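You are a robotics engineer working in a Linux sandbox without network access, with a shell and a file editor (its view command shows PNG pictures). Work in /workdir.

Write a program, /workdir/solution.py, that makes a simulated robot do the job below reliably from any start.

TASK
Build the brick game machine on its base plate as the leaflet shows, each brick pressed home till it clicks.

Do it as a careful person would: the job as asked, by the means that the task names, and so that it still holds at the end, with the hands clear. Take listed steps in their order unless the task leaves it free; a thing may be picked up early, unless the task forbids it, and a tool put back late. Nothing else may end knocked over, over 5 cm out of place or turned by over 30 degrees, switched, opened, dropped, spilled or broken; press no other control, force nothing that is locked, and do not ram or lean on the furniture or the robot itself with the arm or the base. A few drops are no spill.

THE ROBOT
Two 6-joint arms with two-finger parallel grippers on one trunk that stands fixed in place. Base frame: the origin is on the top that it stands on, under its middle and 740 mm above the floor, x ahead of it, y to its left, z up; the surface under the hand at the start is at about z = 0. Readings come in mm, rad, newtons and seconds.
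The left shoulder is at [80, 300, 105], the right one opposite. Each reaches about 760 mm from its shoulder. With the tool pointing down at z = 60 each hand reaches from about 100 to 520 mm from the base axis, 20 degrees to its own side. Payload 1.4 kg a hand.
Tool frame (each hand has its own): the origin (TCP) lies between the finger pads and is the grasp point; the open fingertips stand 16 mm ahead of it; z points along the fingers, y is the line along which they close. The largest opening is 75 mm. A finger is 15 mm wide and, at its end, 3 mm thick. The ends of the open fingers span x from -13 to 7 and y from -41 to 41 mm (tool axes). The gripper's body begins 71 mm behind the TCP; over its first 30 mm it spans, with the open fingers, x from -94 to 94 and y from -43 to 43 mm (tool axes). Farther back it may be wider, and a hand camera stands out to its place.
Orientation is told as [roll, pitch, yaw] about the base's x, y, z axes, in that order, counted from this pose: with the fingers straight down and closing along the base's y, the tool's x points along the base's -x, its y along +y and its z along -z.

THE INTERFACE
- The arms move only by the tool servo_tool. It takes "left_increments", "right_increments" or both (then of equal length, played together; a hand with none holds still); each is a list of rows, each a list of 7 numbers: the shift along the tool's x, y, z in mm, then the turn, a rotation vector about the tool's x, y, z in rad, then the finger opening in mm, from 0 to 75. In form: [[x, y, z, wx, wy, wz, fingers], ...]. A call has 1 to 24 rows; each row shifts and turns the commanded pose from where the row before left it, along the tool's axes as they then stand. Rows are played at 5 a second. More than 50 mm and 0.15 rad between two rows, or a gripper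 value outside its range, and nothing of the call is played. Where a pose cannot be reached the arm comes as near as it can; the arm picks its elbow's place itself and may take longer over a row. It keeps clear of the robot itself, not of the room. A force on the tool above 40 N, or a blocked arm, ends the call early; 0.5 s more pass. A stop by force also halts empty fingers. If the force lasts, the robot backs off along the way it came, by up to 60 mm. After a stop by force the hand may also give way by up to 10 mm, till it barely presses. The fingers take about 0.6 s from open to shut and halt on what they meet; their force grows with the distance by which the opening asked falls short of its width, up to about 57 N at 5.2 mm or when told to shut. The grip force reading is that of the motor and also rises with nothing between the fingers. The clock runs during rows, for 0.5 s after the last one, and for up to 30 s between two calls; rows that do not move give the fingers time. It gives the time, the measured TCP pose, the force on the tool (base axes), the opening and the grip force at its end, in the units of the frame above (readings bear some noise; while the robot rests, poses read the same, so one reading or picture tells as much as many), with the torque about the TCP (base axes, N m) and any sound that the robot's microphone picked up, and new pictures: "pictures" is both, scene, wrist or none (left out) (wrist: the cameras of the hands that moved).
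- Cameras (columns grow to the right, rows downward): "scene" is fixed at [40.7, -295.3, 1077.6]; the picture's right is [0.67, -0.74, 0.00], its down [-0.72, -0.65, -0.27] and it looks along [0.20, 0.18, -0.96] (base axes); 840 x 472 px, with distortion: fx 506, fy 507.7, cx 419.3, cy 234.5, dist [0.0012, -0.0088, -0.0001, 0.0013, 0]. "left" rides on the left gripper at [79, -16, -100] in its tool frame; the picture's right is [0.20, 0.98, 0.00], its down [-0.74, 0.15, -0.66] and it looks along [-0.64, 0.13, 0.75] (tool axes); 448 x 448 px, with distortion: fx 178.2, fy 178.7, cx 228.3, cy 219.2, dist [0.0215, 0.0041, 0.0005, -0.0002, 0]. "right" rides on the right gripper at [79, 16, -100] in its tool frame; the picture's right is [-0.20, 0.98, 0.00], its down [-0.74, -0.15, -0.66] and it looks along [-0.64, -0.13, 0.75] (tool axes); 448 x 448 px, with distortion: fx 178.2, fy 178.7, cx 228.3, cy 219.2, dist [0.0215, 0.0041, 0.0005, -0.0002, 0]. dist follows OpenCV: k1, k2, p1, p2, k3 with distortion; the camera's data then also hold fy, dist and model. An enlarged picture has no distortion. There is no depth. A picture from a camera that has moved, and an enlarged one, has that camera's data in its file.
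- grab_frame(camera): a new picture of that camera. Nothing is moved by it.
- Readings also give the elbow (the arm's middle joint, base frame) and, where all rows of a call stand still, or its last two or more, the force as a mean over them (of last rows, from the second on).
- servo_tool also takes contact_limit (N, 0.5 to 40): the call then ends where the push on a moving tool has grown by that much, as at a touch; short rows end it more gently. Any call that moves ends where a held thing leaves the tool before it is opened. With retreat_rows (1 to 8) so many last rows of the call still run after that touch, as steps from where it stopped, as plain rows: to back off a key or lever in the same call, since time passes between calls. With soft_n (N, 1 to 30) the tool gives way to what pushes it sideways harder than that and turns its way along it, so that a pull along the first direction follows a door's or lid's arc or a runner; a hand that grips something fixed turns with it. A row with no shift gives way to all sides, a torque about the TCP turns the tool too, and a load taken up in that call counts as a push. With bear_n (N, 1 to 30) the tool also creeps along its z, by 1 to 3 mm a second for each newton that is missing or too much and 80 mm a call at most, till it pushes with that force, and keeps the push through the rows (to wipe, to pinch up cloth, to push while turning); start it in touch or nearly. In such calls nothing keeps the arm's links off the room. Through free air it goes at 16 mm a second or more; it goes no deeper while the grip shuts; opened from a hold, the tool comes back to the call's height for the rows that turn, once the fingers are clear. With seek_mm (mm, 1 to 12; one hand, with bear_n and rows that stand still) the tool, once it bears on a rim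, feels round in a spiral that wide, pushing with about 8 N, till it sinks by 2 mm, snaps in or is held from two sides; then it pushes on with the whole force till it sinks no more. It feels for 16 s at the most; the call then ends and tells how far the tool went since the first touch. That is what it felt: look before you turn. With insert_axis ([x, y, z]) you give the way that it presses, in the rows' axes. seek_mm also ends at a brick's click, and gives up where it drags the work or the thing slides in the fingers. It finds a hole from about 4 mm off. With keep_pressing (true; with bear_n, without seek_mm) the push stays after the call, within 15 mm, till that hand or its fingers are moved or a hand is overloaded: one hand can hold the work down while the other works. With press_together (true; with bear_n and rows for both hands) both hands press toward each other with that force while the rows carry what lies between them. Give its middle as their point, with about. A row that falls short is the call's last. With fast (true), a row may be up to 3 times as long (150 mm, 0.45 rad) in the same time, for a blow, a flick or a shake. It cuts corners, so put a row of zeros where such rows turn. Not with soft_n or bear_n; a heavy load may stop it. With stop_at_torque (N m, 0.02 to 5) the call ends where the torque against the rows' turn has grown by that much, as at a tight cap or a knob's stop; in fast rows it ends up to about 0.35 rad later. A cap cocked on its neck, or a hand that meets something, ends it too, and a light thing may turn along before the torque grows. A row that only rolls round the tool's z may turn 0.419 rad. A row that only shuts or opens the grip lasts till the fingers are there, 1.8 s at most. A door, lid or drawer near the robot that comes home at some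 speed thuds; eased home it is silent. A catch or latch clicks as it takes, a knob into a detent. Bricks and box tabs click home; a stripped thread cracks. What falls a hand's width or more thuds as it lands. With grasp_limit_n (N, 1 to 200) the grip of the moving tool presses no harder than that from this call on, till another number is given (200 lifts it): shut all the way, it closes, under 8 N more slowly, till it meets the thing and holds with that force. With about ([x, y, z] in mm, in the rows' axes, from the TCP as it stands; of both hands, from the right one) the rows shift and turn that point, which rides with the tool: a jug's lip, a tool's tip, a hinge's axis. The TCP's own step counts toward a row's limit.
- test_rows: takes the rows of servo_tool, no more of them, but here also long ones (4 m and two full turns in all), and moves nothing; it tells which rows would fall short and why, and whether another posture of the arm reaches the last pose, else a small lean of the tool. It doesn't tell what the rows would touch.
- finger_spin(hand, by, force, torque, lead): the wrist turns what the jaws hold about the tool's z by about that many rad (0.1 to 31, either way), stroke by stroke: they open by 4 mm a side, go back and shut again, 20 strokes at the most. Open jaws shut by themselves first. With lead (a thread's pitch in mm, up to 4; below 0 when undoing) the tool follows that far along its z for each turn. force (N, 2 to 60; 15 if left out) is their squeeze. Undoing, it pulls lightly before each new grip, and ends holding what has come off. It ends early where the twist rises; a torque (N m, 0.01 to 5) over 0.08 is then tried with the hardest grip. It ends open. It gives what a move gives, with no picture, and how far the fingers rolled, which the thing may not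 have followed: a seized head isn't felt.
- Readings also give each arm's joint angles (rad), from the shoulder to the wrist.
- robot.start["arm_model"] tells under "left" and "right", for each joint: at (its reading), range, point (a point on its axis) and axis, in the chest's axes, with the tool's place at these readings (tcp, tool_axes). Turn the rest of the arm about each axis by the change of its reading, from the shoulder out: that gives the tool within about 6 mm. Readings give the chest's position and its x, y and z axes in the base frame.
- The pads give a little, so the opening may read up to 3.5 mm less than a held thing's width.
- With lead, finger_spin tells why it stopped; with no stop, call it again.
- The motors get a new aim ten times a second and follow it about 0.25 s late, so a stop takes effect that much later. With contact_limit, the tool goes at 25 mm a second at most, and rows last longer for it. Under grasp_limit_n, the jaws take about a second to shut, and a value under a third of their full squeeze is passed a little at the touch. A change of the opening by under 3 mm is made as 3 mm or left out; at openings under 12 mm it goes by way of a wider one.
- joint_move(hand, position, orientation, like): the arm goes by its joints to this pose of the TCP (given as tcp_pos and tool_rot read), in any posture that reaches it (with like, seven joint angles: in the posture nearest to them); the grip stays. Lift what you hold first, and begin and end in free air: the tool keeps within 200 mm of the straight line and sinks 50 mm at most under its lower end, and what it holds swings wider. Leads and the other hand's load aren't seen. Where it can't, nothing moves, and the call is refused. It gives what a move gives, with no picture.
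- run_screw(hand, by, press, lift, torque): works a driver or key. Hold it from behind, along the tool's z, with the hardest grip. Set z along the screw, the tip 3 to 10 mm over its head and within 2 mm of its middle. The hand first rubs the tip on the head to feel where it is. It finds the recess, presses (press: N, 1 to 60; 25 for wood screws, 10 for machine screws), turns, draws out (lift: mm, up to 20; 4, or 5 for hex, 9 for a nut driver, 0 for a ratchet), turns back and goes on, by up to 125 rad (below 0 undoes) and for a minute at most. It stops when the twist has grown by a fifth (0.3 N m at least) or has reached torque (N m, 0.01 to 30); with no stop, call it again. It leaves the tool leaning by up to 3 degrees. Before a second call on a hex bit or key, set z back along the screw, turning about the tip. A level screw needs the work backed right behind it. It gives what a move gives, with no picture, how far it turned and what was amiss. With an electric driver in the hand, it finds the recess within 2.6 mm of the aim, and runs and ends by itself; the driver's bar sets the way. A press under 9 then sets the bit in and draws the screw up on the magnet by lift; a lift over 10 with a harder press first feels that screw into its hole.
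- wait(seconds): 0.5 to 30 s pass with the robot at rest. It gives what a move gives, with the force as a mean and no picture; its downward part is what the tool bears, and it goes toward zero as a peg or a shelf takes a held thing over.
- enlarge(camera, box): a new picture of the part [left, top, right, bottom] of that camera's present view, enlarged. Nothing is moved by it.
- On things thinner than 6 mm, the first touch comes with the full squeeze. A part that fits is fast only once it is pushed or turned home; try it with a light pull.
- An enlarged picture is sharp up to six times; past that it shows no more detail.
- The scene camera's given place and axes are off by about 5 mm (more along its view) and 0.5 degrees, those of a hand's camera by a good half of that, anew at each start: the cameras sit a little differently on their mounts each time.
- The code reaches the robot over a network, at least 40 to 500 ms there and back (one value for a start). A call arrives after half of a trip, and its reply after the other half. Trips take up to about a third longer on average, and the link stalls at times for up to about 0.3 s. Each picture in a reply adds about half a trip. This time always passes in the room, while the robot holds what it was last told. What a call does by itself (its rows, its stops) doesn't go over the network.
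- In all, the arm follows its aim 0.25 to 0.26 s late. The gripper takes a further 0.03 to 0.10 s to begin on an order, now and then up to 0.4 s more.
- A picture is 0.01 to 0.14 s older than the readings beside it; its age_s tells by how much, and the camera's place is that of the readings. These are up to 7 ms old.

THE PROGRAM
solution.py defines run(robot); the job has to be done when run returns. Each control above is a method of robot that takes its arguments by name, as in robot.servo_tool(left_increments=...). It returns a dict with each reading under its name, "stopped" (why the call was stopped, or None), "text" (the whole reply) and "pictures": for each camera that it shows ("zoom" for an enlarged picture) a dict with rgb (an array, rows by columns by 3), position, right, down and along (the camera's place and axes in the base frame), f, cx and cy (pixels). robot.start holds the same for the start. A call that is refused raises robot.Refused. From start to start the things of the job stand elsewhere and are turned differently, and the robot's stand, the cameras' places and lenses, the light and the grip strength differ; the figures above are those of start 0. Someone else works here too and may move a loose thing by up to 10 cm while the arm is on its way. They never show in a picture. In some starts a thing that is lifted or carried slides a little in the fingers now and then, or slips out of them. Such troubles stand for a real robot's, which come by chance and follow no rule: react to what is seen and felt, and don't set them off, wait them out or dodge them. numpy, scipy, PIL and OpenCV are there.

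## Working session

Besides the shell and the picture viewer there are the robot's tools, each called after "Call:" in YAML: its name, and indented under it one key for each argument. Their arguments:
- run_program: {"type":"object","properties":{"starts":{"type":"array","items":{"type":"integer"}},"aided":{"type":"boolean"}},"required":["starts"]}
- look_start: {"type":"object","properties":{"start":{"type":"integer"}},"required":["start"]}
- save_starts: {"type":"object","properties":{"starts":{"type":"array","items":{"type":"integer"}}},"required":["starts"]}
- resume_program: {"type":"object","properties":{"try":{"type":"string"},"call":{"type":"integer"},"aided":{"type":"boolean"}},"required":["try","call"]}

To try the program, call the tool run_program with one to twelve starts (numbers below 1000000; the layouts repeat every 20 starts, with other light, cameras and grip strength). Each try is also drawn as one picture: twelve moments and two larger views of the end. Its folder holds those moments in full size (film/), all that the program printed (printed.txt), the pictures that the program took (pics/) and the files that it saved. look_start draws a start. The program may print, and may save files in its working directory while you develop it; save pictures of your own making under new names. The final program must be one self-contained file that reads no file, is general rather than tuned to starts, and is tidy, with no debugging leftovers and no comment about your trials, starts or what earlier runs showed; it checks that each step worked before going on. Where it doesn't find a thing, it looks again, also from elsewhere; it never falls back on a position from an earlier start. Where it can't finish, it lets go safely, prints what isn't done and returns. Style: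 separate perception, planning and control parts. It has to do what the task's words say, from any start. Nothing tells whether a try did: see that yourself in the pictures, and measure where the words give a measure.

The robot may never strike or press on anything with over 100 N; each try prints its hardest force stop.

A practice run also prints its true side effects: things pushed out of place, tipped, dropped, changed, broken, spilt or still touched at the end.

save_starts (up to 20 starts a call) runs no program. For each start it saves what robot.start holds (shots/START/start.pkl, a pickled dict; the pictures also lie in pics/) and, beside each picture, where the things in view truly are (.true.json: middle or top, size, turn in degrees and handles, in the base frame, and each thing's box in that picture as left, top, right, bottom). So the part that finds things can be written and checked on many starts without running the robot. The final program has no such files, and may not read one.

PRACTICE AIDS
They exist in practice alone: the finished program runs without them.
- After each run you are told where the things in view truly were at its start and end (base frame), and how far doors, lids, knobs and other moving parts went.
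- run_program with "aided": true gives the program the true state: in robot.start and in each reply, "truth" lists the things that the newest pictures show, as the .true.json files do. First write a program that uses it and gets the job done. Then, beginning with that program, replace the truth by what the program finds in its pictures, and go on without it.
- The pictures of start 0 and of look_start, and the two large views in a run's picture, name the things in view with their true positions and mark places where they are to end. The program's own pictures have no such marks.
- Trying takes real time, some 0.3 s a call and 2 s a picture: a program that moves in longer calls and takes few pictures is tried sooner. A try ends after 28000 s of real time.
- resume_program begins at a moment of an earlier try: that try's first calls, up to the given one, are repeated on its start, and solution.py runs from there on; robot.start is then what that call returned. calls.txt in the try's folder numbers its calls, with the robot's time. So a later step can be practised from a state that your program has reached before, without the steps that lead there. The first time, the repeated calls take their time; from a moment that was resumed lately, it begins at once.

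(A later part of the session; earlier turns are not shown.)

```bash
cd /workdir && cat src/65_station.py src/70_handling.py
```

```text
# =============================================================================
# Control: taking the arms about the table and looking around
# =============================================================================

class Station:
    """Both arms and what they know of the table. One arm works while the other is parked."""

    def __init__(self, robot):
        self.sounds = []
        self.arms = [Arm(robot, hand, self.sounds) for hand in HANDS]
        self.world = World()
        self.scans = itertools.count()
        self.last_driven = None

    def space(self, arm, without=None):
        return Space(arm, self.arms, self.world, [thing for thing in self.world.things if thing is not without])

    def obstacles(self, with_model=True):
        return solids(stand_blocks(self.arms) + (self.world.model.blocks if with_model else []))

    def working_arm_first(self):
        return sorted(self.arms, key=lambda arm: -norm(arm.q - PARKED))

    def _take_over(self, arm):
        if arm is not self.last_driven:
            arm.reset_aim()
            self.last_driven = arm

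    def _go(self, arm, q):
        self._take_over(arm)
        load = arm.held.extremes if arm.held else NO_LOAD
        for _ in range(3):
            if arm.follow(self.space(arm).route(arm.q, q, max(arm.opening, arm.fingers), load)):
                return
            arm.swing_up(20)
        raise OutOfReach(f"the {arm.hand} arm finds no way")

    def park(self, arm):
        if np.abs(arm.q - PARKED).max() > 0.08:
            self._go(arm, PARKED)

    def travel(self, arm, q, opening=None):
        """Takes an arm to a posture. Its fingers, if empty, go to the opening once they have room for that."""
        for other in self.arms:
            if other is not arm:
                self.park(other)
        if opening is not None and not arm.held:
            space = self.space(arm)
            if min(space.room_clearance(arm.q, each) for each in np.linspace(arm.opening, opening, 5)) < 0:
                self._take_over(arm)
                arm.swing_up(25)
            arm.fingers = opening
        self._go(arm, q)

    def can_take(self, move):
        """Asks the robot whether it lets the hand come to a grasp, if that lies close to the robot itself."""
        arm, opening, tool = move.arm, move.grasp.opening, move.piece.frame @ move.grasp.tool
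        q, above = (arm.calibration.solve(shift(height * Z) @ tool) for height in (0, STANDOFF))
        space = self.space(arm)
        if min(space.own_clearance(q, opening), space.own_clearance(above, opening)) > 30:
            return True
        for each in self.working_arm_first():
            self.park(each)
        self._take_over(arm)
        arm.grip(opening)
        drawn_back = np.r_[above[0], DRAWN_BACK, above[5]]
        way = [*np.linspace(arm.aim, drawn_back, 3)[1:], *np.linspace(drawn_back, above, 4)[1:-1]]
        return arm.allows(way, [above, above + arm.lead(above - drawn_back), q + arm.lead(q - above),
                                q + arm.lead(arm.SHOULDER), q + arm.lead(above - q)])

    def measure_mount(self, arm):
        """Finds how the camera sits on the hand, against backgrounds until one shows the fingertips well."""
        results = []
        for x, y in ((330, 260), (300, 190), (380, 200), (270, 280)):
            self.travel(arm, arm.posture(tool_pose([x, arm.side * y, 110])))
            tips = np.concatenate([solid.corners for solid in finger_solids(FULL_OPENING, 1)])
            results.append(mount_from_fingertips(arm.look(apply(arm.tool, tips), 20)))
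            if results[-1][1] > 0.5:
                break
        arm.calibration.set_mount(max(results, key=lambda result: result[1])[0])

    def scan(self, near, far):
        """Views of the table between near and far to each arm's side; no far means past the board's end."""
        views, board = [], self.world.board
        for arm in self.working_arm_first():
            cells = table_cells(arm.side, near, far or board.extent(arm.side) + 70)
            for q, area in self.space(arm).cover(cells, next(self.scans)) if len(cells) else ():
                self.travel(arm, q, FULL_OPENING)
                views.append(arm.take(area))
        return views

    def _views(self, arm, postures, points, margin=12.0):
        """A view of the points from each of the postures that the arm gets to."""
        for q in postures:
            try:
                self.travel(arm, q, FULL_OPENING)
            except OutOfReach:
                continue
            yield arm.look(points, margin)

    def overviews(self, centre, radius):
        """Views of the surroundings of a point, one after the other and each from elsewhere."""
        for arm in sorted(self.arms, key=lambda arm: norm(arm.chain.base - centre)):
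            yield from self._views(arm, self.space(arm).diverse_viewpoints(centre, 3, (240, 300, 380)), centre + ring(8) * radius)

    def _plate_sightings(self, plate):
        sightings = []
        for arm in self.working_arm_first():
            postures = self.space(arm).diverse_viewpoints(plate.centre, 6, (200, 260, 320, 380))
            for view in self._views(arm, sorted(postures, key=lambda q: q[5]), plate.extremes, 25):
                found = Finder(view.picture(), None, self.obstacles(False)).find([plate.shape])
                sightings += [Sighting(view, thing) for thing in found if thing.score > SURE]
        return sightings

    def _still_there(self, sighting):
        """Whether a second look from the same place shows the base plate as the sighting did."""
        arm, plate = next(arm for arm in self.arms if arm.calibration is sighting.view.calibration), sighting.thing
        self.travel(arm, sighting.view.q)
        seen = refit_model(arm.look(plate.extremes, 25).picture(), plate, plate.shape.centre, True)
        return seen.score > FAIR_FIT and norm((seen.centre - plate.centre)[:2]) < 7

    def _piece_sightings(self, views, least_score, kinds=KIT):
        obstacles = self.obstacles()
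        return group_sightings([Sighting(view, thing) for view in views
                                for thing in pieces_in(view, self.world.board, obstacles, kinds)
                                if thing.score > least_score], 35)

    def survey(self):
        """Calibrates arms and cameras, and finds base plate, board and pieces."""
        world, calibrations = self.world, [arm.calibration for arm in self.arms]
        for arm in self.arms:
            self.measure_mount(arm)
        views = self.scan(-100, 390)
        plates = [thing for view in views
                  for thing in Finder(view.picture(), None, self.obstacles(False)).find([model_shape(LEAFLET[:1])])]
        for plate in sorted(plates, key=lambda thing: -thing.score)[:3]:
            sightings = self._plate_sightings(plate)
            if len(sightings) >= 5:
                break
        else:
            raise Setback("the base plate was not found")
        if not self._still_there(sightings[0]):
            raise Setback("the base plate was moved while it was measured")
        world.model = Thing(model_shape(LEAFLET[:1]), calibrate(calibrations, sightings))
        world.board = find_board((view.picture() for view in views), world.model)
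        views += self.scan(400, None)
        world.model.frame = calibrate(calibrations, sightings, self._piece_sightings(views, 0.65))
        world.board = find_board((view.picture() for view in views), world.model)
        world.pieces = [group[0].thing for group in self._piece_sightings(views, SURE - 0.02)]

    def look_around(self, centre, kind):
        """Takes stock of the pieces near a point, from more sides as long as none of the kind shows."""
        for view in self.overviews(centre, 130):
            found = [group[0].thing for group in self._piece_sightings([view], SURE - 0.02)]
            self.world.renew(found)
            if any(thing.kind is kind and norm(thing.centre - centre) < 130 for thing in found):
                return

    def search_table(self, kind):
        """Looks over the whole table for a piece of this kind, then more closely at whatever may be one."""
        likely = [group[0].thing for group in self._piece_sightings(self.scan(-100, None), 0.4, [kind])]
        self.world.renew([thing for thing in likely if thing.score > SURE])
        for thing in sorted(likely, key=lambda thing: thing.kind.look != kind.look)[:6]:
            if not any(piece.kind is kind for piece in self.world.pieces):
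                self.look_around(thing.centre, kind)

    def find_model(self):
        """Finds the model anew, as it may have been moved or have lost its last parts."""
        model = self.world.model
        shapes = list(dict.fromkeys(model.shape.minus(model.shape.parts[:0:-1][:count]) for count in (0, 1, 3)))
        for view in self.overviews(model.centre, 150):
            found = Finder(view.picture(), self.world.board, self.obstacles(False)).find(shapes, heading(model.frame))
            best = max(found, key=lambda thing: thing.score, default=None)
            if best and best.score > 0.62:
                model.frame = best.frame
                return
        raise ModelMoved("the model was not found")

    def inspect_model(self):
        """Checks the uncovered parts. One that no view shows in its place counts as a loose piece again."""
        model = self.world.model
        doubtful, strays, located = model.shape.uncovered(), {}, False
        for view in self.overviews(model.centre, 75) if doubtful else ():
            picture = view.picture()
            seen = refit_model(picture, model, model.shape.centre, True)
            if seen.score < FAIR_FIT:
                continue
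            model.frame, located = seen.frame, True
            for part in list(doubtful):
                piece, in_place = part_as_seen(picture, model, part)
                strays[part] = strays.get(part) or piece
                if in_place:
                    doubtful.remove(part)
            if not doubtful:
                break
        if doubtful and not located:
            raise ModelMoved("the model is not where it was")
        model.shape = model.shape.minus(doubtful)
        for part in doubtful:
            print(f"The {part.kind.name} is not in its place")
            if strays[part]:
                self.world.pieces.append(strays[part])
            else:
                self.look_around(model.frame[:3, 3], part.kind)


# =============================================================================
# Control: taking a piece and setting it down
# =============================================================================

def confirm_piece(station, arm, piece):
    """Measures the piece from above. If it is not as planned for, the surroundings are looked at anew."""
    view = arm.look(piece.extremes, 28)
    found = [thing for thing in pieces_in(view, station.world.board, station.obstacles(), [piece.kind])
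             if thing.score > 0.6 and norm(thing.centre - piece.centre) < 40]
    seen = min(found, key=lambda thing: norm(thing.centre - piece.centre), default=None)
    if seen is None or seen.kind is piece.kind and (piece.seen_closely and seen.score < piece.score
                                                    or seen.frame[2, 2] < -0.9 < piece.frame[2, 2]):
        kept = refit(view.picture(), piece, spread(5, 0.06, piece.shape.centre), [station.world.model])
        seen = kept if kept.score > GOOD_FIT + 0.08 else seen
    if seen and seen.kind is piece.kind:
        frame = nearest_equal(piece.kind, seen.frame, piece.frame)
        if norm(seen.centre - piece.centre) < 18 and norm(twist_between(piece.frame, frame)[3:]) < 0.2:
            piece.frame = frame
            return
    station.world.pieces.remove(piece)
    if seen:
        seen.seen_closely = True
        station.world.renew([seen])
    else:
        station.look_around(piece.centre, piece.kind)
    raise Setback(f"the {piece.kind.name} does not lie as it was seen before")


def close_in(arm, piece, grasp, model):
    """Brings the open fingers around the piece. For a shallow grasp they feel their way down at the end."""
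    tool, tips = piece.frame @ grasp.tool, shift(TIP * Z)
    upward = unit(Z - tool[2, 1] * tool[:3, 1])
    above = shift(upward * (piece.extremes[:, 2].max() - tip_corners(tool)[:, 2].min() + 3)) @ tool
    shallow = grasp.on_studs or piece.kind.height == PLATE_HEIGHT
    hover = 4.5 * (shallow and arm.chain.swings_steeply(piece.centre))
    arm.fingers = grasp.opening
    arm.slide(above)
    arm.align(tips, above @ tips, tolerances(1.5 if grasp.on_studs else 2.5, 4, 0.03, 0.03))
    if not grasp.on_studs:
        arm.slide(shift((2 + hover) * Z) @ tool)
    tolerance = tolerances(0.7, 2, 0.02, 0.02) if grasp.on_studs else tolerances(1.2, 2, 0.02, 0.03)
    for leniency in (1.3, 1.3, 1.6, 2, 3):
        seen = refit_loose(arm.look(piece.extremes).picture(), piece, model)
        if seen.score < FAIR_FIT:
            raise Setback(f"the {piece.kind.name} was lost from sight")
        piece.frame = seen.frame
        if within_tolerance(arm.misalignment(tips, piece.frame @ grasp.tool @ tips, tolerance, hover)[0], leniency):
            break
        arm.align(tips, piece.frame @ grasp.tool @ tips, tolerance, hover, 5)
    else:
        raise Setback(f"the fingers did not come into line with the {piece.kind.name}")
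    if hover:
        arm.swing(TIP * Z, apply(piece.frame @ grasp.tool, TIP * Z)[2] - 3.5)
        arm.relax()
    elif shallow:
        arm.align(tips, shift(-1.5 * Z) @ piece.frame @ grasp.tool @ tips, tolerances(2, 0.8, 0.04, 0.05), tries=3)


def squared(held, grasp):
    """The held piece's pose, turned and slid so that the gripped faces lie flat on the pads."""
    frame = shift(PADS) @ turn(np.cross(held.frame[:3, :3] @ grasp.across, Y)) @ shift(-PADS) @ held.frame
    return shift(-Y * apply(frame, held.kind.centre)[1]) @ frame


def measure_hold(arm, picture, in_front=()):
    """Measures how the piece sits in the fingers, and tells whether the picture shows that."""
    if not arm.has_load:
        raise Setback(f"the {arm.held.kind.name} is not in the fingers")
    flat = not arm.grasp.on_studs and arm.opening < arm.grasp.width + 1
    frame = squared(arm.held, arm.grasp) if flat else arm.held.frame
    piece, axes, pads = Thing(arm.held.shape, arm.tool @ frame), frame[:3, :3].T, apply(inverse(frame), PADS)
    seen = refit(picture, piece, spread([1, 0.5, 0.7], [0.01, 0.03, 0.02], pads, axes), in_front)
    if seen.score < max(arm.held.score - 0.08, GOOD_FIT):
        turns = np.maximum([0.04, 0.2, 0.06], 0.4 * norm(arm.grasp.skew))
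        seen = max(seen, refit(picture, piece, spread([4, 1, 4], turns, pads, axes), in_front), key=lambda thing: thing.score)
    if seen.score >= FAIR_FIT:
        arm.held = Thing(seen.shape, inverse(arm.tool) @ seen.frame, min(seen.score, 0.8))
    return seen.score >= FAIR_FIT


def pick_up(station, move):
    arm, piece, grasp, space = move.arm, move.piece, move.grasp, station.space(move.arm)
    above = arm.posture(shift(STANDOFF * Z) @ piece.frame @ grasp.tool)
    roomy = space.room_clearance(above, FULL_OPENING) > 12 and space.own_clearance(above, FULL_OPENING) > 25
    station.travel(arm, above, FULL_OPENING if roomy else grasp.opening)
    confirm_piece(station, arm, piece)
    close_in(arm, piece, grasp, station.world.model)
    arm.grip(0)
    if not -3 < arm.opening - grasp.width < 1 + 22 * norm(grasp.skew):
        raise Setback(f"the fingers closed to {arm.opening:.0f} mm on the {piece.kind.name}")
    station.world.pieces.remove(piece)
    arm.held, arm.grasp = Thing(piece.shape, inverse(arm.tool) @ piece.frame, 0.8), grasp
    if arm.opening < grasp.width + 1:
        arm.held.frame = squared(arm.held, grasp)
    arm.rise(STANDOFF)
    if not measure_hold(arm, arm.look(arm.load.extremes).picture()):
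        raise Setback(f"the {piece.kind.name} sits askew in the fingers")


def set_down(station, arm, spots):
    """Lays the held piece on the first of the spots that the arm can serve, and looks how it came to lie."""
    shape, opening = arm.held.shape, min(arm.opening + 12, FULL_OPENING)
    tool = station.space(arm).release_pose(arm.held, opening, spots)
    if tool is None:
        raise Setback(f"there is no place to set the {shape.kind.name} down")
    station.travel(arm, arm.posture(shift(30 * Z) @ tool))
    arm.slide(shift(3 * Z) @ tool)
    arm.swing(arm.held.centre, apply(tool, arm.held.centre)[2] - 1.5)
    arm.relax()
    piece, arm.held = Thing(shape, arm.tool @ arm.held.frame), None
    station.world.pieces.append(piece)
    arm.grip(opening)
    arm.rise(STANDOFF)
    arm.grip(FULL_OPENING)
    found = pieces_in(arm.look(piece.extremes, 28), station.world.board, station.obstacles(), [shape.kind])
    found = [thing for thing in found if thing.score > 0.6 and thing.kind is shape.kind and thing.coincides(piece, 30)]
    station.world.pieces.remove(piece)
    station.world.renew(found)
    if not found:
        station.look_around(piece.centre, shape.kind)
```

```bash
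cd /workdir && cat src/60_arm.py src/35_find.py
```

```text
# =============================================================================
# Control: one soft arm with its gripper and camera
# =============================================================================

class Setback(Exception):
    """A step did not work and may be tried anew."""


class ModelMoved(Setback):
    """The model has to be found again first."""


class OutOfReach(Setback):
    """An arm cannot take a pose, or the robot keeps it from there."""


class Arm:
    """Drives the joints through their friction: each one moves only when its aim is a band ahead of it."""

    BAND = np.array([7, 25, 21, 22, 18, 18]) * 1e-3
    STICTION = np.array([[6, 18, 12, 7, 7, 0], [6, 3, 8, 7, 8, 0]]) * 1e-3
    PULSE_GAIN = np.array([0.45, 0.8, 0.6, 0.55, 0.45, 0.55])
    PULSE_SCATTER = np.array([1.2, 4.0, 3.0, 2.0, 1.2, 1.2]) * 1e-3
    SHOULDER = np.eye(6)[1]

    def __init__(self, robot, hand, sounds):
        self.robot, self.hand, self.side = robot, hand, HANDS[hand]
        self.chain = Chain(robot.start["arm_model"][hand], np.round(robot.start["chest position"]), self.side)
        self.lens = robot.start["pictures"][hand]
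        self.sounds = sounds
        self._read(robot.start)
        self.aim = self.q.copy()
        self.push = np.zeros(6)
        self.bands, self.stiction = np.array([self.BAND] * 2), self.STICTION.copy()
        self.fingers = FULL_OPENING
        self.held = self.grasp = None
        self.given_mount = inverse(self.chain.forward(self.q)) @ camera_frame(self.lens)
        self.calibration = Calibration(self.chain, self.given_mount)

    def _read(self, reply):
        self.reply = reply
        angles = np.array(reply[f"{self.hand}_joint angles"])[MOVING_JOINTS]
        implied = self.chain.solve(tool_pose(reply[f"{self.hand}_tcp_pos"], *reply[f"{self.hand}_tool_rot"][::-1]))
        agree = implied is not None and np.abs(implied - angles).max() < 0.01
        self.q = (angles + implied) / 2 if agree else angles
        self.opening = reply[f"{self.hand}_gripper_width"]
        self.force = np.array(reply[f"{self.hand}_contact_force"])
        self.sounds += (reply.get("heard") or "").replace(",", " ").split()

    @property
    def tool(self):
        return self.calibration.tool(self.q, self.push)

    @property
    def load(self):
        """The held piece in the base frame."""
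        return Thing(self.held.shape, self.tool @ self.held.frame)

    @property
    def has_load(self):
        return self.held is not None and self.opening > self.grasp.width - 3

    def posture(self, tool):
        q = self.calibration.solve(tool)
        if self.chain.slack(q) < 0.025:
            raise OutOfReach(f"the {self.hand} arm does not reach")
        return q

    def _rows(self, aims):
        poses = [self.chain.forward(q) for q in [self.aim, *aims]]
        return {f"{self.hand}_increments": [[*twist_between(a, b).tolist(), float(self.fingers)]
                                            for a, b in zip(poses, poses[1:])]}

    def allows(self, way, aims):
        """Whether the robot would take these joint aims at the end of a way, with the fingers as they are."""
        short = re.search(r"short: rows? ([\d, ]+)", self.robot.test_rows(**self._rows([*way, *aims]))["text"])
        return short is None or max(map(int, re.findall(r"\d+", short[1]))) <= len(way)

    def play(self, aims, step=45.0):
        """Sends joint aims, one to a row unless they lie more than a step apart. Tells whether none fell short."""
        aims = self._paced(np.clip(aims, *(self.chain.limits + [0.012, -0.012]).T), step)
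        for first in range(0, len(aims), 24):
            self._read(self.robot.servo_tool(**self._rows(aims[first:first + 24])))
            self.aim = np.array(aims[first:first + 24][-1])
            if self.reply["stopped"]:
                self.aim = self.q.copy()
                raise Setback(f"the {self.hand} arm was stopped: {self.reply['stopped']}")
            if f"{self.hand} hand out of reach" in self.reply["text"]:
                self.reset_aim()
                return False
        return True

    def reset_aim(self):
        """Rows count from the commanded pose, which any stop changes; this makes it the present pose."""
        self.aim = self.q.copy()
        with contextlib.suppress(self.robot.Refused):
            self._read(self.robot.joint_move(hand=self.hand, position=self.reply[f"{self.hand}_tcp_pos"],
                                             orientation=self.reply[f"{self.hand}_tool_rot"],
                                             like=self.reply[f"{self.hand}_joint angles"]))

    def _paced(self, aims, step):
        """The aims with as many between them as keeps each row within the step."""
        result, last = [], self.aim
        for aim in aims:
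            for count in itertools.count(1):
                between = np.linspace(last, aim, count + 1)
                poses = [self.chain.forward(q) for q in between]
                twists = np.array([twist_between(a, b) for a, b in zip(poses, poses[1:])])
                if norm(twists[:, :3]).max() <= step and norm(twists[:, 3:]).max() <= 0.14:
                    break
            result += list(between[1:])
            last = aim
        return result

    def lead(self, change):
        """How far the aims have to be ahead of joints that are to change by so much."""
        return np.clip(change / 0.004, -1, 1) * np.where(change > 0, self.bands[1], self.bands[0])

    def follow(self, path):
        """Takes the joints briskly along a path, and tells whether they got to its end."""
        changes = np.diff([self.q, *path], axis=0)
        aims = [q + 0.85 * self.lead(change) for q, change in zip(path, changes)]
        self.push = np.where(np.abs(changes[-1]) > 0.004, np.sign(changes[-1]), self.push)
        return self.play(aims + aims[-1:] * 2) or np.abs(self.q - path[-1]).max() < 0.06

    def slide(self, tool):
        """Takes the tool gently along a straight line, and learns from how far each joint trails."""
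        start, step = self.tool, twist_between(self.tool, tool)
        shares = np.linspace(0, 1, int(norm(step[:3]) / 25) + 2)[1:]
        path = [self.q] + [self.posture(twisted(start, step * share)) for share in shares]
        changes = np.diff(path, axis=0)
        self.push = np.where(np.abs(changes[-1]) > 0.004, np.sign(changes[-1]), self.push)
        self.play([self.q + 0.9 * self.lead(changes[0])])
        aims = [q + self.lead(change) for q, change in zip(path[1:], changes)]
        if self.play(aims + aims[-1:], 12.0):
            entries = (changes[-1] > 0).astype(int), range(6)
            trail = np.clip(np.sign(changes[-1]) * (self.aim - self.q), 0.2 * self.BAND, 1.9 * self.BAND)
            self.bands[entries] += 0.4 * (trail - self.bands[entries]) * (np.abs(changes[-1]) > 0.015)
        elif norm(twist_between(self.tool, tool)[:3]) > 12:
            raise OutOfReach(f"the {self.hand} arm fell short of its aim")

    def misalignment(self, carried, target, tolerance, hover=0.0):
        """How far a frame that rides on the tool is from its target, and how the joints change that, in tolerances.

        With a hover, the frame is to wait that high, where the shoulder alone will bring it down onto the target.
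        """
        now, jacobian = self.tool @ carried, self.chain.jacobian(self.q, carried[:3, 3])
        error = np.r_[target[:3, 3] - now[:3, 3], rotvec(target[:3, :3] @ now[:3, :3].T)]
        landing = np.eye(6)
        if hover:
            landing[[0, 1, 3, 4, 5], 2] = -jacobian[[0, 1, 3, 4, 5], 1] / jacobian[2, 1]
        return (landing @ error + hover * np.eye(6)[2]) / tolerance, landing @ jacobian / tolerance[:, None]

    def nudge(self, error, effect):
        """Mends a misalignment by a brief pulse on those joints that add the least scatter."""
        def plan(joints):
            change = np.zeros(6)
            change[list(joints)] = np.linalg.lstsq(effect[:, joints], error, rcond=None)[0]
            left, scatter = error - effect @ change, np.hypot(self.PULSE_SCATTER, 0.25 * change) * (change != 0)
            return not within_tolerance(left, 0.8), left @ left + ((effect * scatter) ** 2).sum(), change

        choices = (joints for count in range(1, 7) for joints in itertools.combinations(range(6), count))
        change = min(map(plan, choices), key=lambda option: option[:2])[2]
        start, way, size = self.q, np.sign(change), np.abs(change)
        entries = (way > 0).astype(int), range(6)
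        pulse = self.bands[entries] + self.stiction[entries] + np.minimum(size / self.PULSE_GAIN, size + 0.009)
        if self.play([start + way * pulse, start + change], 49.0):
            lacking = way * (start + change - self.q) / self.PULSE_GAIN
            self.stiction[entries] += np.clip(lacking * 0.7 / (1 + size / 0.01), -0.005, 0.005)
            self.stiction = np.clip(self.stiction, self.STICTION - 0.012, self.STICTION + 0.016)

    def align(self, carried, target, tolerance, hover=0.0, tries=8):
        for _ in range(tries):
            error, effect = self.misalignment(carried, target, tolerance, hover)
            if within_tolerance(error):
                break
            self.nudge(error, effect)

    def swing(self, point, height, gently=False):
        """Brings a point of the tool to a height by the shoulder, while friction holds the other joints."""
        start, slope = self.q, self.chain.jacobian(self.q, point)[2, 1]
        way = self.push[1] = 1 if apply(self.tool, point)[2] > height else -1
        for extra in (0, 0.004) if gently else (0, 0.005, 0.01):
            to_go = (height - apply(self.tool, point)[2]) / slope
            if extra and way * to_go * -slope < 1.0:
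                break
            taut = self.q[1] - start[1] + way * (self.bands[int(way > 0), 1] + extra)
            self.play(start + np.outer(taut + np.linspace(0, to_go, 3), self.SHOULDER), 12.0)

    def swing_up(self, height):
        self.swing(TIP * Z, apply(self.tool, TIP * Z)[2] + height)

    def rise(self, height):
        """Lifts the tool straight up or, where the arm cannot do that, by the shoulder alone."""
        goal = shift(height * Z) @ self.tool
        try:
            self.slide(goal)
        except OutOfReach:
            self.swing(TIP * Z, apply(goal, TIP * Z)[2])

    def press(self, point, force):
        """Presses a point of the tool straight down, long enough for a piece to sink."""
        aim = pressing_aim(self.chain, self.q, point, force - 1.5 * (1 - self.SHOULDER)) + self.lead(self.SHOULDER)
        self.play([*np.linspace(self.aim, aim, 4)[1:], *[aim] * 4])

    def ease(self):
        """Stops the shoulder from following what gives way. A sound that came just before a picture would be lost."""
        self.play([self.aim - self.lead(self.SHOULDER)] * 2)

    def relax(self):
        self.play(np.linspace(self.aim, self.q + 0.7 * self.lead(-self.SHOULDER), 3)[1:])

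    def grip(self, opening):
        self.fingers = opening
        self.play([self.aim] * 2)

    def take(self, area):
        """A view of an area of the hand's picture, once the arm is at rest."""
        for _ in range(3):
            data = self.robot.enlarge(camera=self.hand, box=list(area))["pictures"]["zoom"]
            view = View(data, self.calibration, self.q, self.push.copy(), self.opening)
            moved = twist_between(self.chain.forward(self.q) @ self.given_mount, camera_frame(data))
            if norm(moved[:3]) < 2 and norm(moved[3:]) < 0.013:
                break
            self.play([self.aim])
        return view

    def look(self, points, margin=12.0):
        """A view that shows the given points of the base frame."""
        seen = apply(inverse(self.tool @ self.calibration.mount), points)
        flat = seen[:, :2] / np.maximum(seen[:, 2:], 30)
        flat *= 1 + self.lens["dist"][0] * (flat ** 2).sum(1, keepdims=True)
        size = np.array(self.lens["rgb"].shape[1::-1])
        pixels = np.clip(flat * self.lens["f"] + [self.lens["cx"], self.lens["cy"]], 0, size)
        side = int(np.clip(np.ptp(pixels, axis=0).max() + 2 * margin, size.min() / 5, size.min()))
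        left, top = np.clip((pixels.min(0) + pixels.max(0) - side) / 2, 0, size - side).astype(int).tolist()
        return self.take([left, top, left + side, top + side])


def tolerances(across, height, tilt, yaw):
    return np.array([across, across, height, tilt, tilt, yaw])


def within_tolerance(error, factor=1.0):
    return max(norm(error[:2]), abs(error[2]), norm(error[3:5]), abs(error[5])) < factor


# =============================================================================
# Perception: finding the board and the things on the table
# =============================================================================

def chroma(picture):
    """Logarithms of brightness, of red over green and of blue over green."""
    red, green, blue = np.log(picture.smooth + 8).transpose(2, 0, 1)
    return green, red - green, blue - green


def morph(mask, operation, width):
    if width > 25:
        small = cv2.resize(np.float32(mask), None, fx=0.5, fy=0.5, interpolation=cv2.INTER_AREA) > 0.4
        return cv2.resize(np.float32(morph(small, operation, width / 2)), mask.shape[::-1]) > 0.5
    disc = cv2.getStructuringElement(cv2.MORPH_ELLIPSE, (max(3, int(width) | 1),) * 2)
    return cv2.morphologyEx(mask.astype(np.uint8), operation, disc) > 0


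def colour_masks(picture, hidden, scale):
    """Where each colour shows. Neutral pieces stand out from table and board by their shade or their studs."""
    light, red, blue = chroma(picture)
    tint = red + 0.52 * blue - 0.045
    tint -= np.median(np.append(tint[np.abs(tint) < 0.14], 0))
    yellow = (blue < -0.62) & (red < 0.75)
    rosy = (tint > 0.13) & ~morph(yellow, cv2.MORPH_DILATE, 2 * scale)
    purple = morph(morph(rosy & (blue > 0.45 * red), cv2.MORPH_OPEN, 3), cv2.MORPH_DILATE, 30 * scale)
    purple &= rosy & ((red < 0.75) | (blue > 0.45 * red))
    masks = {"purple": purple, "red": rosy & ~purple, "teal": (tint < -0.13) & (red < 0.05), "yellow": yellow}
    masks = {colour: morph(morph(mask, cv2.MORPH_OPEN, 3), cv2.MORPH_CLOSE, 6 * scale) for colour, mask in masks.items()}
    vivid = np.any(list(masks.values()), 0)
    rough = cv2.morphologyEx(light, cv2.MORPH_GRADIENT, np.ones((max(3, int(2 * scale)),) * 2)) > 0.16
    bright = light > np.percentile(light, 50)
    dimness = np.median(light[bright]) - light
    cool = red - blue < np.percentile((red - blue)[bright], 85) - 0.22
    free = ~morph(vivid, cv2.MORPH_DILATE, 4 * scale) & ~hidden
    for colour, shade in (("black", dimness > 1.05), ("white", False), ("grey", cool & (dimness > 0.2))):
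        solid = morph(morph((rough | shade) & free, cv2.MORPH_CLOSE, 12 * scale), cv2.MORPH_OPEN, 8 * scale)
        masks[colour] = morph(solid, cv2.MORPH_ERODE, 2 * scale) & ~vivid
    masks["grey"] = morph(morph(masks["grey"], cv2.MORPH_CLOSE, 20 * scale), cv2.MORPH_OPEN, 14 * scale)
    return masks


def find_board(pictures, plate, cell=3.0):
    """The board's rectangle around the base plate, placed where the colour turns warmest across its edges."""
    def level_grid(low, high):
        x, y = np.mgrid[low[0]:high[0] + 1:cell, low[1]:high[1] + 1:cell]
        return np.dstack([x, y, np.full(x.shape, BOARD_HEIGHT)])

    def placed(angle):
        shape = np.float32(np.clip(Board(turn(angle * Z)).inside(around) / cell + 0.5, 0, 1))
        match = prior * cv2.filter2D(votes, -1, shape - cv2.blur(shape, (11, 11)), borderType=cv2.BORDER_CONSTANT)
        return match.max(), Board(pose(rot(angle * Z), grid.reshape(-1, 3)[match.argmax()] * (X + Y)))

    grid, around = level_grid([0, -900], [700, 900]), level_grid(*np.outer([-cell, cell], BOARD_HALF // cell + 18))
    votes = np.zeros(grid.shape[:2], np.float32)
    for picture in pictures:
        light, red, blue = chroma(picture)
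        plain = (light > np.median(light) - 0.4) & (np.abs(red + 0.52 * blue) < 0.2) & (blue > -0.55)
        pixels = picture.project(apply(inverse(picture.frame), grid))
        weight = np.float32(picture.contains(pixels) & (sample(np.float32(plain), pixels) > 0.5))
        warmth = sample(red - blue, pixels) * weight
        votes += warmth - weight * cv2.blur(warmth, (11, 11)) / (cv2.blur(weight, (11, 11)) + 1e-6)
    off_plate = np.abs(grid - plate.centre)[..., :2] / BOARD_HALF
    prior = (off_plate < [1, 0.5]).all(-1) * (1 - off_plate[..., 1] ** 2 / 4)
    return max(map(placed, np.linspace(-0.1, 0.1, 21)), key=lambda option: option[0])[1]


class Finder:
    """Finds things in a picture: patches of colour suggest poses, and the edges decide among them."""

    def __init__(self, picture, board, obstacles=()):
        self.picture, self.board, self.to_camera = picture, board, inverse(picture.frame)
        coarse = np.moveaxis(np.mgrid[2:picture.size[1]:4, 2:picture.size[0]:4][::-1], 0, -1)
        ground = apply(self.to_camera, picture.on_level(coarse.reshape(-1, 2), 0))
        screens = picture.screens + [solid.moved(self.to_camera) for solid in obstacles]
        shadows = [solid.blocks(ground, ORIGIN, 2) for solid in screens]
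        self.screens = [solid for solid, shadow in zip(screens, shadows) if shadow.any()]
        hidden = np.any(shadows, 0) | (norm(ground) > 700)
        self.hidden = cv2.resize(np.uint8(hidden).reshape(coarse.shape[:2]), picture.size) > 0
        self.masks = colour_masks(picture, self.hidden, self.scale(picture.on_level(picture.size / 2, BOARD_HEIGHT)))

    def scale(self, point):
        return self.picture.f / np.clip(apply(self.to_camera, point)[2], 60, 600)

    def pixels(self, frame, points):
        return self.picture.project(apply(self.to_camera @ frame, points))

    def silhouette(self, thing, margin=0):
        image = np.zeros(self.hidden.shape, np.uint8)
        for corners in thing.shape.lumps:
            cv2.fillConvexPoly(image, cv2.convexHull(np.int32(self.pixels(thing.frame, corners) * 4)), 1, shift=2)
        return morph(image, cv2.MORPH_DILATE, 2 * margin * self.scale(thing.centre)) if margin else image > 0

    def mask(self, shape):
        return np.any([self.masks[part.kind.colour] for part in shape.parts], 0) & ~self.hidden

    def find(self, shapes, about=None):
        """All things of these shapes, which share their colours; about limits the heading."""
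        left, found = self.mask(shapes[0]), []
        while True:
            count, labels, stats, _ = cv2.connectedComponentsWithStats(np.uint8(morph(left, cv2.MORPH_OPEN, 5)))
            if count == 1:
                return found
            index = 1 + stats[1:, cv2.CC_STAT_AREA].argmax()
            patch = labels == index
            thing = self._identify(shapes, patch, about)
            if thing and self.silhouette(thing).sum() < 0.7 * patch.sum():
                thing = self._identify(shapes, patch & self.silhouette(thing, 5), about) or thing
                thing.score -= 0.15 * self._cut_off(patch)
            if thing is None:
                left &= ~patch
            else:
                found.append(thing)
                left &= ~self.silhouette(thing, 2.5)

    def _cut_off(self, patch):
        return np.pad(self.hidden[1:-1, 1:-1], 1, constant_values=True)[morph(patch, cv2.MORPH_DILATE, 3)].any()

    def _guesses(self, shapes, middle, about):
        """Ways that a thing may rest with its centre at the pixel."""
        for shape in shapes:
            supports = self.board.supports(self.picture.on_level(middle, 15)) if self.board else [(BOARD_HEIGHT, ORIGIN)]
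            for rest, (level, lean) in itertools.product(shape.rests, supports):
                place = shift(self.picture.on_level(middle, level + rest.height)) @ turn(lean)
                for angle in rest.headings if about is None else about + np.arange(-0.7, 0.75, 0.1):
                    yield shape, rest, level, place @ turn(Z * angle) @ rest.frame

    def _ranked(self, shapes, patch, middle, about):
        """The guesses, each slid to where it covers the patch best; the best of each sort comes first."""
        shrink = min(1.0, 28 / np.sqrt(patch.sum()))
        left, top, width, height = cv2.boundingRect(np.uint8(patch))
        border = 30 if self._cut_off(patch) else 7
        origin = np.array([left, top]) * shrink - border
        worth = cv2.warpAffine(np.float32(np.where(patch, 1, self.hidden - 1.0)), np.c_[np.eye(2) * shrink, -origin],
                               (int(width * shrink) + 2 * border, int(height * shrink) + 2 * border))
        best = {}
        for shape, rest, level, frame in self._guesses(shapes, middle, about):
            hull = cv2.convexHull(np.float32(self.pixels(frame, shape.extremes) * shrink))[:, 0]
            size = np.ptp(hull, axis=0).astype(int)[::-1] + 2
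            if (size > worth.shape).any():
                continue
            stencil = cv2.fillConvexPoly(np.zeros(size, np.float32), np.int32((hull - hull.min(0)) * 4), 1, shift=2)
            _, gain, _, at = cv2.minMaxLoc(cv2.matchTemplate(worth, stencil, cv2.TM_CCORR))
            centre = apply(frame, shape.centre)
            slid = self.picture.on_level(middle + (at + origin - hull.min(0)) / shrink, centre[2])
            sort = shape, id(rest), level, rest.headings[-1] > 4 and frame[1, 0] + frame[1, 2] > 0
            if gain > best.get(sort, (0,))[0]:
                best[sort] = gain, shape, rest, level, shift(slid - centre) @ frame
        ranked = sorted(best.values(), key=lambda entry: -entry[0] * (1 - entry[2].rarity / 2))
        return [entry[1:] for entry in ranked[:8] if entry[0] > 0.75 * ranked[0][0]]

    def _identify(self, shapes, patch, about):
        spots = self.picture.on_level(np.argwhere(patch)[:, ::-1], 15)
        areas = apply(self.to_camera, spots)[:, 2] ** 3 / self.picture.f ** 2 / self.picture.frame[2, 3]
        place = areas @ spots / areas.sum()
        if not 110 < areas.sum() < 60000 or place[0] < 0 or self.board and self.board.before_leaflet(place) < 0:
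            return None
        things = []
        for shape, rest, level, frame in self._ranked(shapes, patch, self.pixels(pose(), place), about):
            tilt = 0.05 if self.board is None else 0.12 if 0 < level < BOARD_HEIGHT else 0.012
            covariance = spread([3, 3, 2 if self.board else 12], [tilt, tilt, 0.1], shape.centre, frame[:3, :3].T)
            fit = Fitter(self.picture, shape.outline, self.screens).fit(self.to_camera @ frame, covariance, 2)
            thing = Thing(shape, self.picture.frame @ fit.frame)
            inside, around = self.silhouette(thing), self.silhouette(thing, 5)
            overlap = (inside & patch).sum() / max(1, ((inside | patch & around) & ~self.hidden).sum())
            in_view = self.picture.contains(self.pixels(thing.frame, shape.extremes)).mean()
            in_view *= 1 - (around & self.hidden).sum() / max(1, around.sum())
            off_rest = norm((thing.frame - frame)[2] @ np.c_[np.eye(4, 3) * 0.5 / (tilt + 0.05), [*shape.centre / 5, 1 / 5]])
            if rest.rarity == 0:
                studs = 0.15 * ((fit.score if fit.rim_score is None else fit.rim_score) - 0.7)
            else:
                studs = 0 if fit.rim_score is None else 0.3 * (min(fit.rim_score, 0.6) - 0.3)
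            thing.score = (overlap + fit.score) / 2 + studs - rest.rarity / 2 - 0.04 * off_rest ** 2 * bool(self.board)
            if overlap > 0.45 and fit.score > 0.3 and self._shade_suits(shape.kind.colour, inside, around):
                things.append((thing.score - rest.rarity / 2 - 0.1 * (1 - in_view), thing, 1 - in_view))
        _, thing, unseen = max(things, key=lambda entry: entry[0], default=(0, None, 0))
        if thing:
            thing.score -= unseen * (0.3 if thing.kind is BASE_PLATE else 0.7)
        return thing

    def _shade_suits(self, colour, inside, around):
        light = self.picture.smooth[..., 1]
        return colour != "white" or np.percentile(light[inside], 75) > 0.75 * np.median(light[around & ~inside])
```

```bash
cd /workdir && cat tmp/lg.sh; cat tmp/sub.py; ls -d */ ; ls runs 2>/dev/null | tail -30; cat tmp/xlib.py | head -150
```

```text
# lg.sh RUN_START PART : log lines of that part
f=$(ls -d runs/${1%_*}*_start${1#*_} | tail -1)/dev.txt
awk -v p="#$2 " '/PICK/{on=index($0,p)>0} on' $f | sed -e 's/  */ /g' -e 's/\[ /[/g' -e 's/ miss//' | cut -c1-${3:-150}
def sub(f,*ps):
    s=open(f).read()
    for a,b in zip(ps[::2],ps[1::2]):
        if isinstance(a,tuple):
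            i=s.index(a[0]);j=s.index(a[1],i) if a[1] else len(s);s=s[:i]+b+s[j:]
        else:
            assert a in s,a;s=s.replace(a,b)
    open(f,'w').write(s)
pics/
runs/
shots/
src/
start0/
tmp/
061_start1007
061_start1008
061_start1010
061_start1013
061_start1014
061_start1016
061_start1018
062_start12
062_start15
062_start16
062_start19
062_start2
062_start4
062_start8
062_start9
063_start1100
063_start1101
063_start1102
063_start1109
063_start1111
063_start1112
063_start1113
063_start1114
063_start1115
063_start1116
063_start1117
063_start1119
064_start1100
065_start1111
066_start1111

import pickle,time,traceback,builtins
np.set_printoptions(precision=2,suppress=True,linewidth=220)
LOGF=open('dev.txt','w');REC=dict(pulses=[],views=[],fits=[]);NOW=dict(t=0,call=0,pic=0)
def log(*a): builtins.print(f"[{NOW['t']:.0f} c{NOW['call']} v{len(REC['views'])-1}]",*a,file=LOGF,flush=True)
def print(*a):
    log('PRINT',*a)
    if not str(a[0]).startswith(('Step','Not done: the','Setback')): builtins.print(f"{NOW['t']:.0f}",*a)
class Spy:
    def __init__(s,r):
        s.r=r;s.start=dict(r.start)
        if RESUME: s.start['pictures']=pickle.load(open(f'/workdir/runs/{RESUME[0]}/rec.pkl','rb'))['start']['pictures']
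        s.Refused=r.Refused
    def __getattr__(s,n):
        def f(**k):
            if NOW['t']>LIMIT: raise KeyboardInterrupt
            x=getattr(s.r,n)(**k);NOW['call']+=1;NOW['t']=x.get('t',NOW['t'])
            if x.get('heard'): log('HEARD',x['heard'],'|',[f.name for f in traceback.extract_stack() if f.name not in ('_','f','play')][-2:])
            elif 'heard' in x['text']: log('LOSTSOUND',n,x['text'][-200:])
            if x.get('stopped'): log('STOPPED',x['stopped'],[l for l in x['text'].split('\n') if not l.startswith(('left','right','chest','t:'))])
            if 'out of reach' in x['text']: log('SHORT',[l for l in x['text'].split('\n') if 'out of reach' in l],[f.name for f in traceback.extract_stack() if f.name not in ('_','f','play')][-3:])
            return x
        return f
def wrapm(owner,name):
    def deco(w):
        old=getattr(owner,name) if owner else globals()[name]
        def f(*a,**k): return w(old,*a,**k)
        setattr(owner,name,f) if owner else globals().__setitem__(name,f)
    return deco
DEG=np.array([1,1,1,57.3,57.3,57.3])
def desc(t): return f"{t.kind.name} {t.centre.round()} y{np.degrees(heading(t.frame)):.0f} t{np.degrees(np.arccos(np.clip(t.frame[2,2],-1,1))):.0f} s{t.score:.2f}"
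@wrapm(Arm,'take')
def _(o,a,area):
    v=o(a,area);d=dict(v.data);d['rgb']=cv2.imencode('.jpg',d['rgb'],[cv2.IMWRITE_JPEG_QUALITY,97,cv2.IMWRITE_JPEG_SAMPLING_FACTOR,cv2.IMWRITE_JPEG_SAMPLING_FACTOR_444])[1]
    w=JOB[0].world
    REC['views'].append(dict(data=d,hand=a.hand,q=v.q,camera=v.camera,mount=a.calibration.mount,opening=v.opening,board=w.board and w.board.frame,model=w.model and (w.model.frame.copy(),len(w.model.shape.parts))));return v
@wrapm(Arm,'nudge')
def _(o,a,e,J):
    q=a.q.copy();K=(a.bands.copy(),a.stiction.copy());aims=[];p=a.play
    a.play=lambda A,*r:(aims.append(np.array(A)),p(A,*r))
    try:o(a,e,J)
    finally:del a.play
    REC['pulses'].append((a.hand,q,aims[0]-q,a.q-q,K,e))
@wrapm(None,'refit')
def _(o,p,t,c,f=()):
    r=o(p,t,c,f);REC['fits'].append((len(REC['views'])-1,t.kind.name,len(t.shape.parts),t.frame.copy(),c,r.frame.copy(),r.score,[x.extremes for x in f]));return r
@wrapm(None,'pieces_in')
def _(o,v,*a):
    r=o(v,*a)
    if JOB[0].world.pieces:log('  found',[desc(t) for t in r if t.score>.4])
    return r
@wrapm(None,'mount_from_fingertips')
def _(o,v):
    r=o(v);log('mount',round(r[1],2));return r
@wrapm(Job,'prepare')
def _(o,j):
    r=o(j);log('board',j.world.board.frame[:2,3],heading(j.world.board.frame),'offsets',[a.calibration.offsets*1e3 for a in j.arms])
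    for t in j.world.things:log('  ',desc(t))
    return r
@wrapm(None,'pick_up')
def _(o,s,m):
    log(f'PICK #{LEAFLET.index(JOB[0].missing[0])}',desc(m.piece),m.arm.hand,f'own {s.space(m.arm).own_clearance(m.arm.calibration.solve(m.piece.frame@m.grasp.tool),m.grasp.opening):.0f} cost {m.cost:.1f} facing {m.grasp.facing} pitch {m.grasp.pitch:.2f} studs {m.grasp.on_studs} skew {norm(m.grasp.skew):.2f}',None if m.spot is None else m.spot[:3,3].round());snap()
    o(s,m);log('  held',m.arm.opening,f'{m.arm.held.score:.2f}',twist_between(inverse(m.grasp.tool),m.arm.held.frame)*DEG)
@wrapm(None,'close_in')
def _(o,a,p,g,m):
    n=len(REC['pulses']);o(a,p,g,m);log('  grasp err',twist_between(p.frame@g.tool,a.tool)*DEG,'pulses',len(REC['pulses'])-n,f"s{REC['fits'][-1][6]:.2f}")
@wrapm(Seating,'observe')
def _(o,s,*a):
    o(s,*a);log('    ',[f.name for f in traceback.extract_stack() if f.name not in ('_','f','clicks')][-1][:5],getattr(s.arm,'asked',0),'miss',s.miss*DEG,f'{s.arm.held.score:.2f} {s.model.score:.2f}','F',s.arm.force,'W',s.seat[:3,3].round(1),(s.model.frame[2,:2]*57).round(1),f'd{norm(s.ranging.sights[-1])-s.ranging.distance:.1f}');s.arm.asked=0
@wrapm(Seating,'run')
def _(o,s):
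    r=o(s);log('SEATED',s.part.kind.name);return r
@wrapm(None,'press_with_fingertips')
def _(o,s,p):
    n=len(s.sounds);o(s,p);log('FINGERTIP',p.part.kind.name,p.top.round(),'click' in s.sounds[n:])
@wrapm(Arm,'press')
def _(o,a,p,f,*t):
    o(a,p,f,*t);a.asked=f
    if not a.held: log('     tip',f,'F',a.force,apply(inverse(JOB[0].world.model.frame)@a.tool,p).round(1))
@wrapm(Seating,'let_go')
def _(o,s):
    o(s)
    if DEVLOOK: s.arm.look(s.model.extremes)
@wrapm(Job,'prepare')
def _(o,j):
    if RESUME is None: return o(j)
    R=pickle.load(open(f'/workdir/runs/{RESUME[0]}/rec.pkl','rb'));restore(j,R['snaps'][RESUME[1]]);NOW['call']=RESUME[1];return True
@wrapm(Job,'build')
def _(o,j):
    try:o(j)
    except Exception as e:
        if not isinstance(e,Setback):print(traceback.format_exc()[-900:])
        raise
@wrapm(Arm,'allows')
def _(o,*a):
    r=o(*a);log('  allows',r);return r
@wrapm(None,'likeliest_offset')
def _(o,f):
    r=o(f)
    if f:log('    offset',r,'after',f[-1])
    return r
for _n in ('look_around','search_table','find_model','inspect_model'):
    @wrapm(Station,_n)
    def _(o,*a,_n=_n):
        log(_n);return o(*a)
JOB=[];SNAPS={}
@wrapm(Job,'__init__')
def _(o,j,r): o(j,r);JOB.append(j)
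def snap():
    j=JOB[0];w=j.world
    SNAPS[NOW['call']]=pickle.loads(pickle.dumps(dict(arms=[dict(aim=a.aim,push=a.push,bands=a.bands,stiction=a.stiction,fingers=a.fingers,given_mount=a.given_mount,mount=a.calibration.mount,offsets=a.calibration.offsets,q=a.q) for a in j.arms],board=w.board.frame,model=(w.model.frame,len(w.model.shape.parts)),pieces=[(p.kind.name,p.frame) for p in w.pieces])))
def restore(j,S):
    for a,d in zip(j.arms,S['arms']):
        d=dict(d);a.calibration.mount=d.pop('mount');a.calibration.offsets=d.pop('offsets');a.__dict__.update(d)
    w=j.world;w.board=Board(S['board'] if S['board'].ndim>1 else shift([*S['board']+BOARD_HALF,0]));w.model=Thing(model_shape(LEAFLET[:S['model'][1]]),S['model'][0]);K={k.name:k for k in KIT}
    w.pieces=[Thing(piece_shape(K[n]),f,.8) for n,f in S['pieces']]
@wrapm(None,'run')
def _(o,robot):
    try: o(Spy(robot))
    except KeyboardInterrupt: print('LIMIT')
    except Exception: print(traceback.format_exc()[-900:])
    finally:
        builtins.print('built',17-len(JOB[0].missing),'t',round(NOW['t']),'cpu',round(time.process_time()));REC['snaps']=SNAPS;REC['start']=robot.start
        size=len(pickle.dumps(REC))
        for v in REC['views']:
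            if size<36e6: break
            old=v['data']['rgb'];v['data']['rgb']=cv2.imencode('.jpg',cv2.imdecode(old,1),[cv2.IMWRITE_JPEG_QUALITY,80])[1];size-=len(old)-len(v['data']['rgb'])
        pickle.dump(REC,open('rec.pkl','wb'))
```

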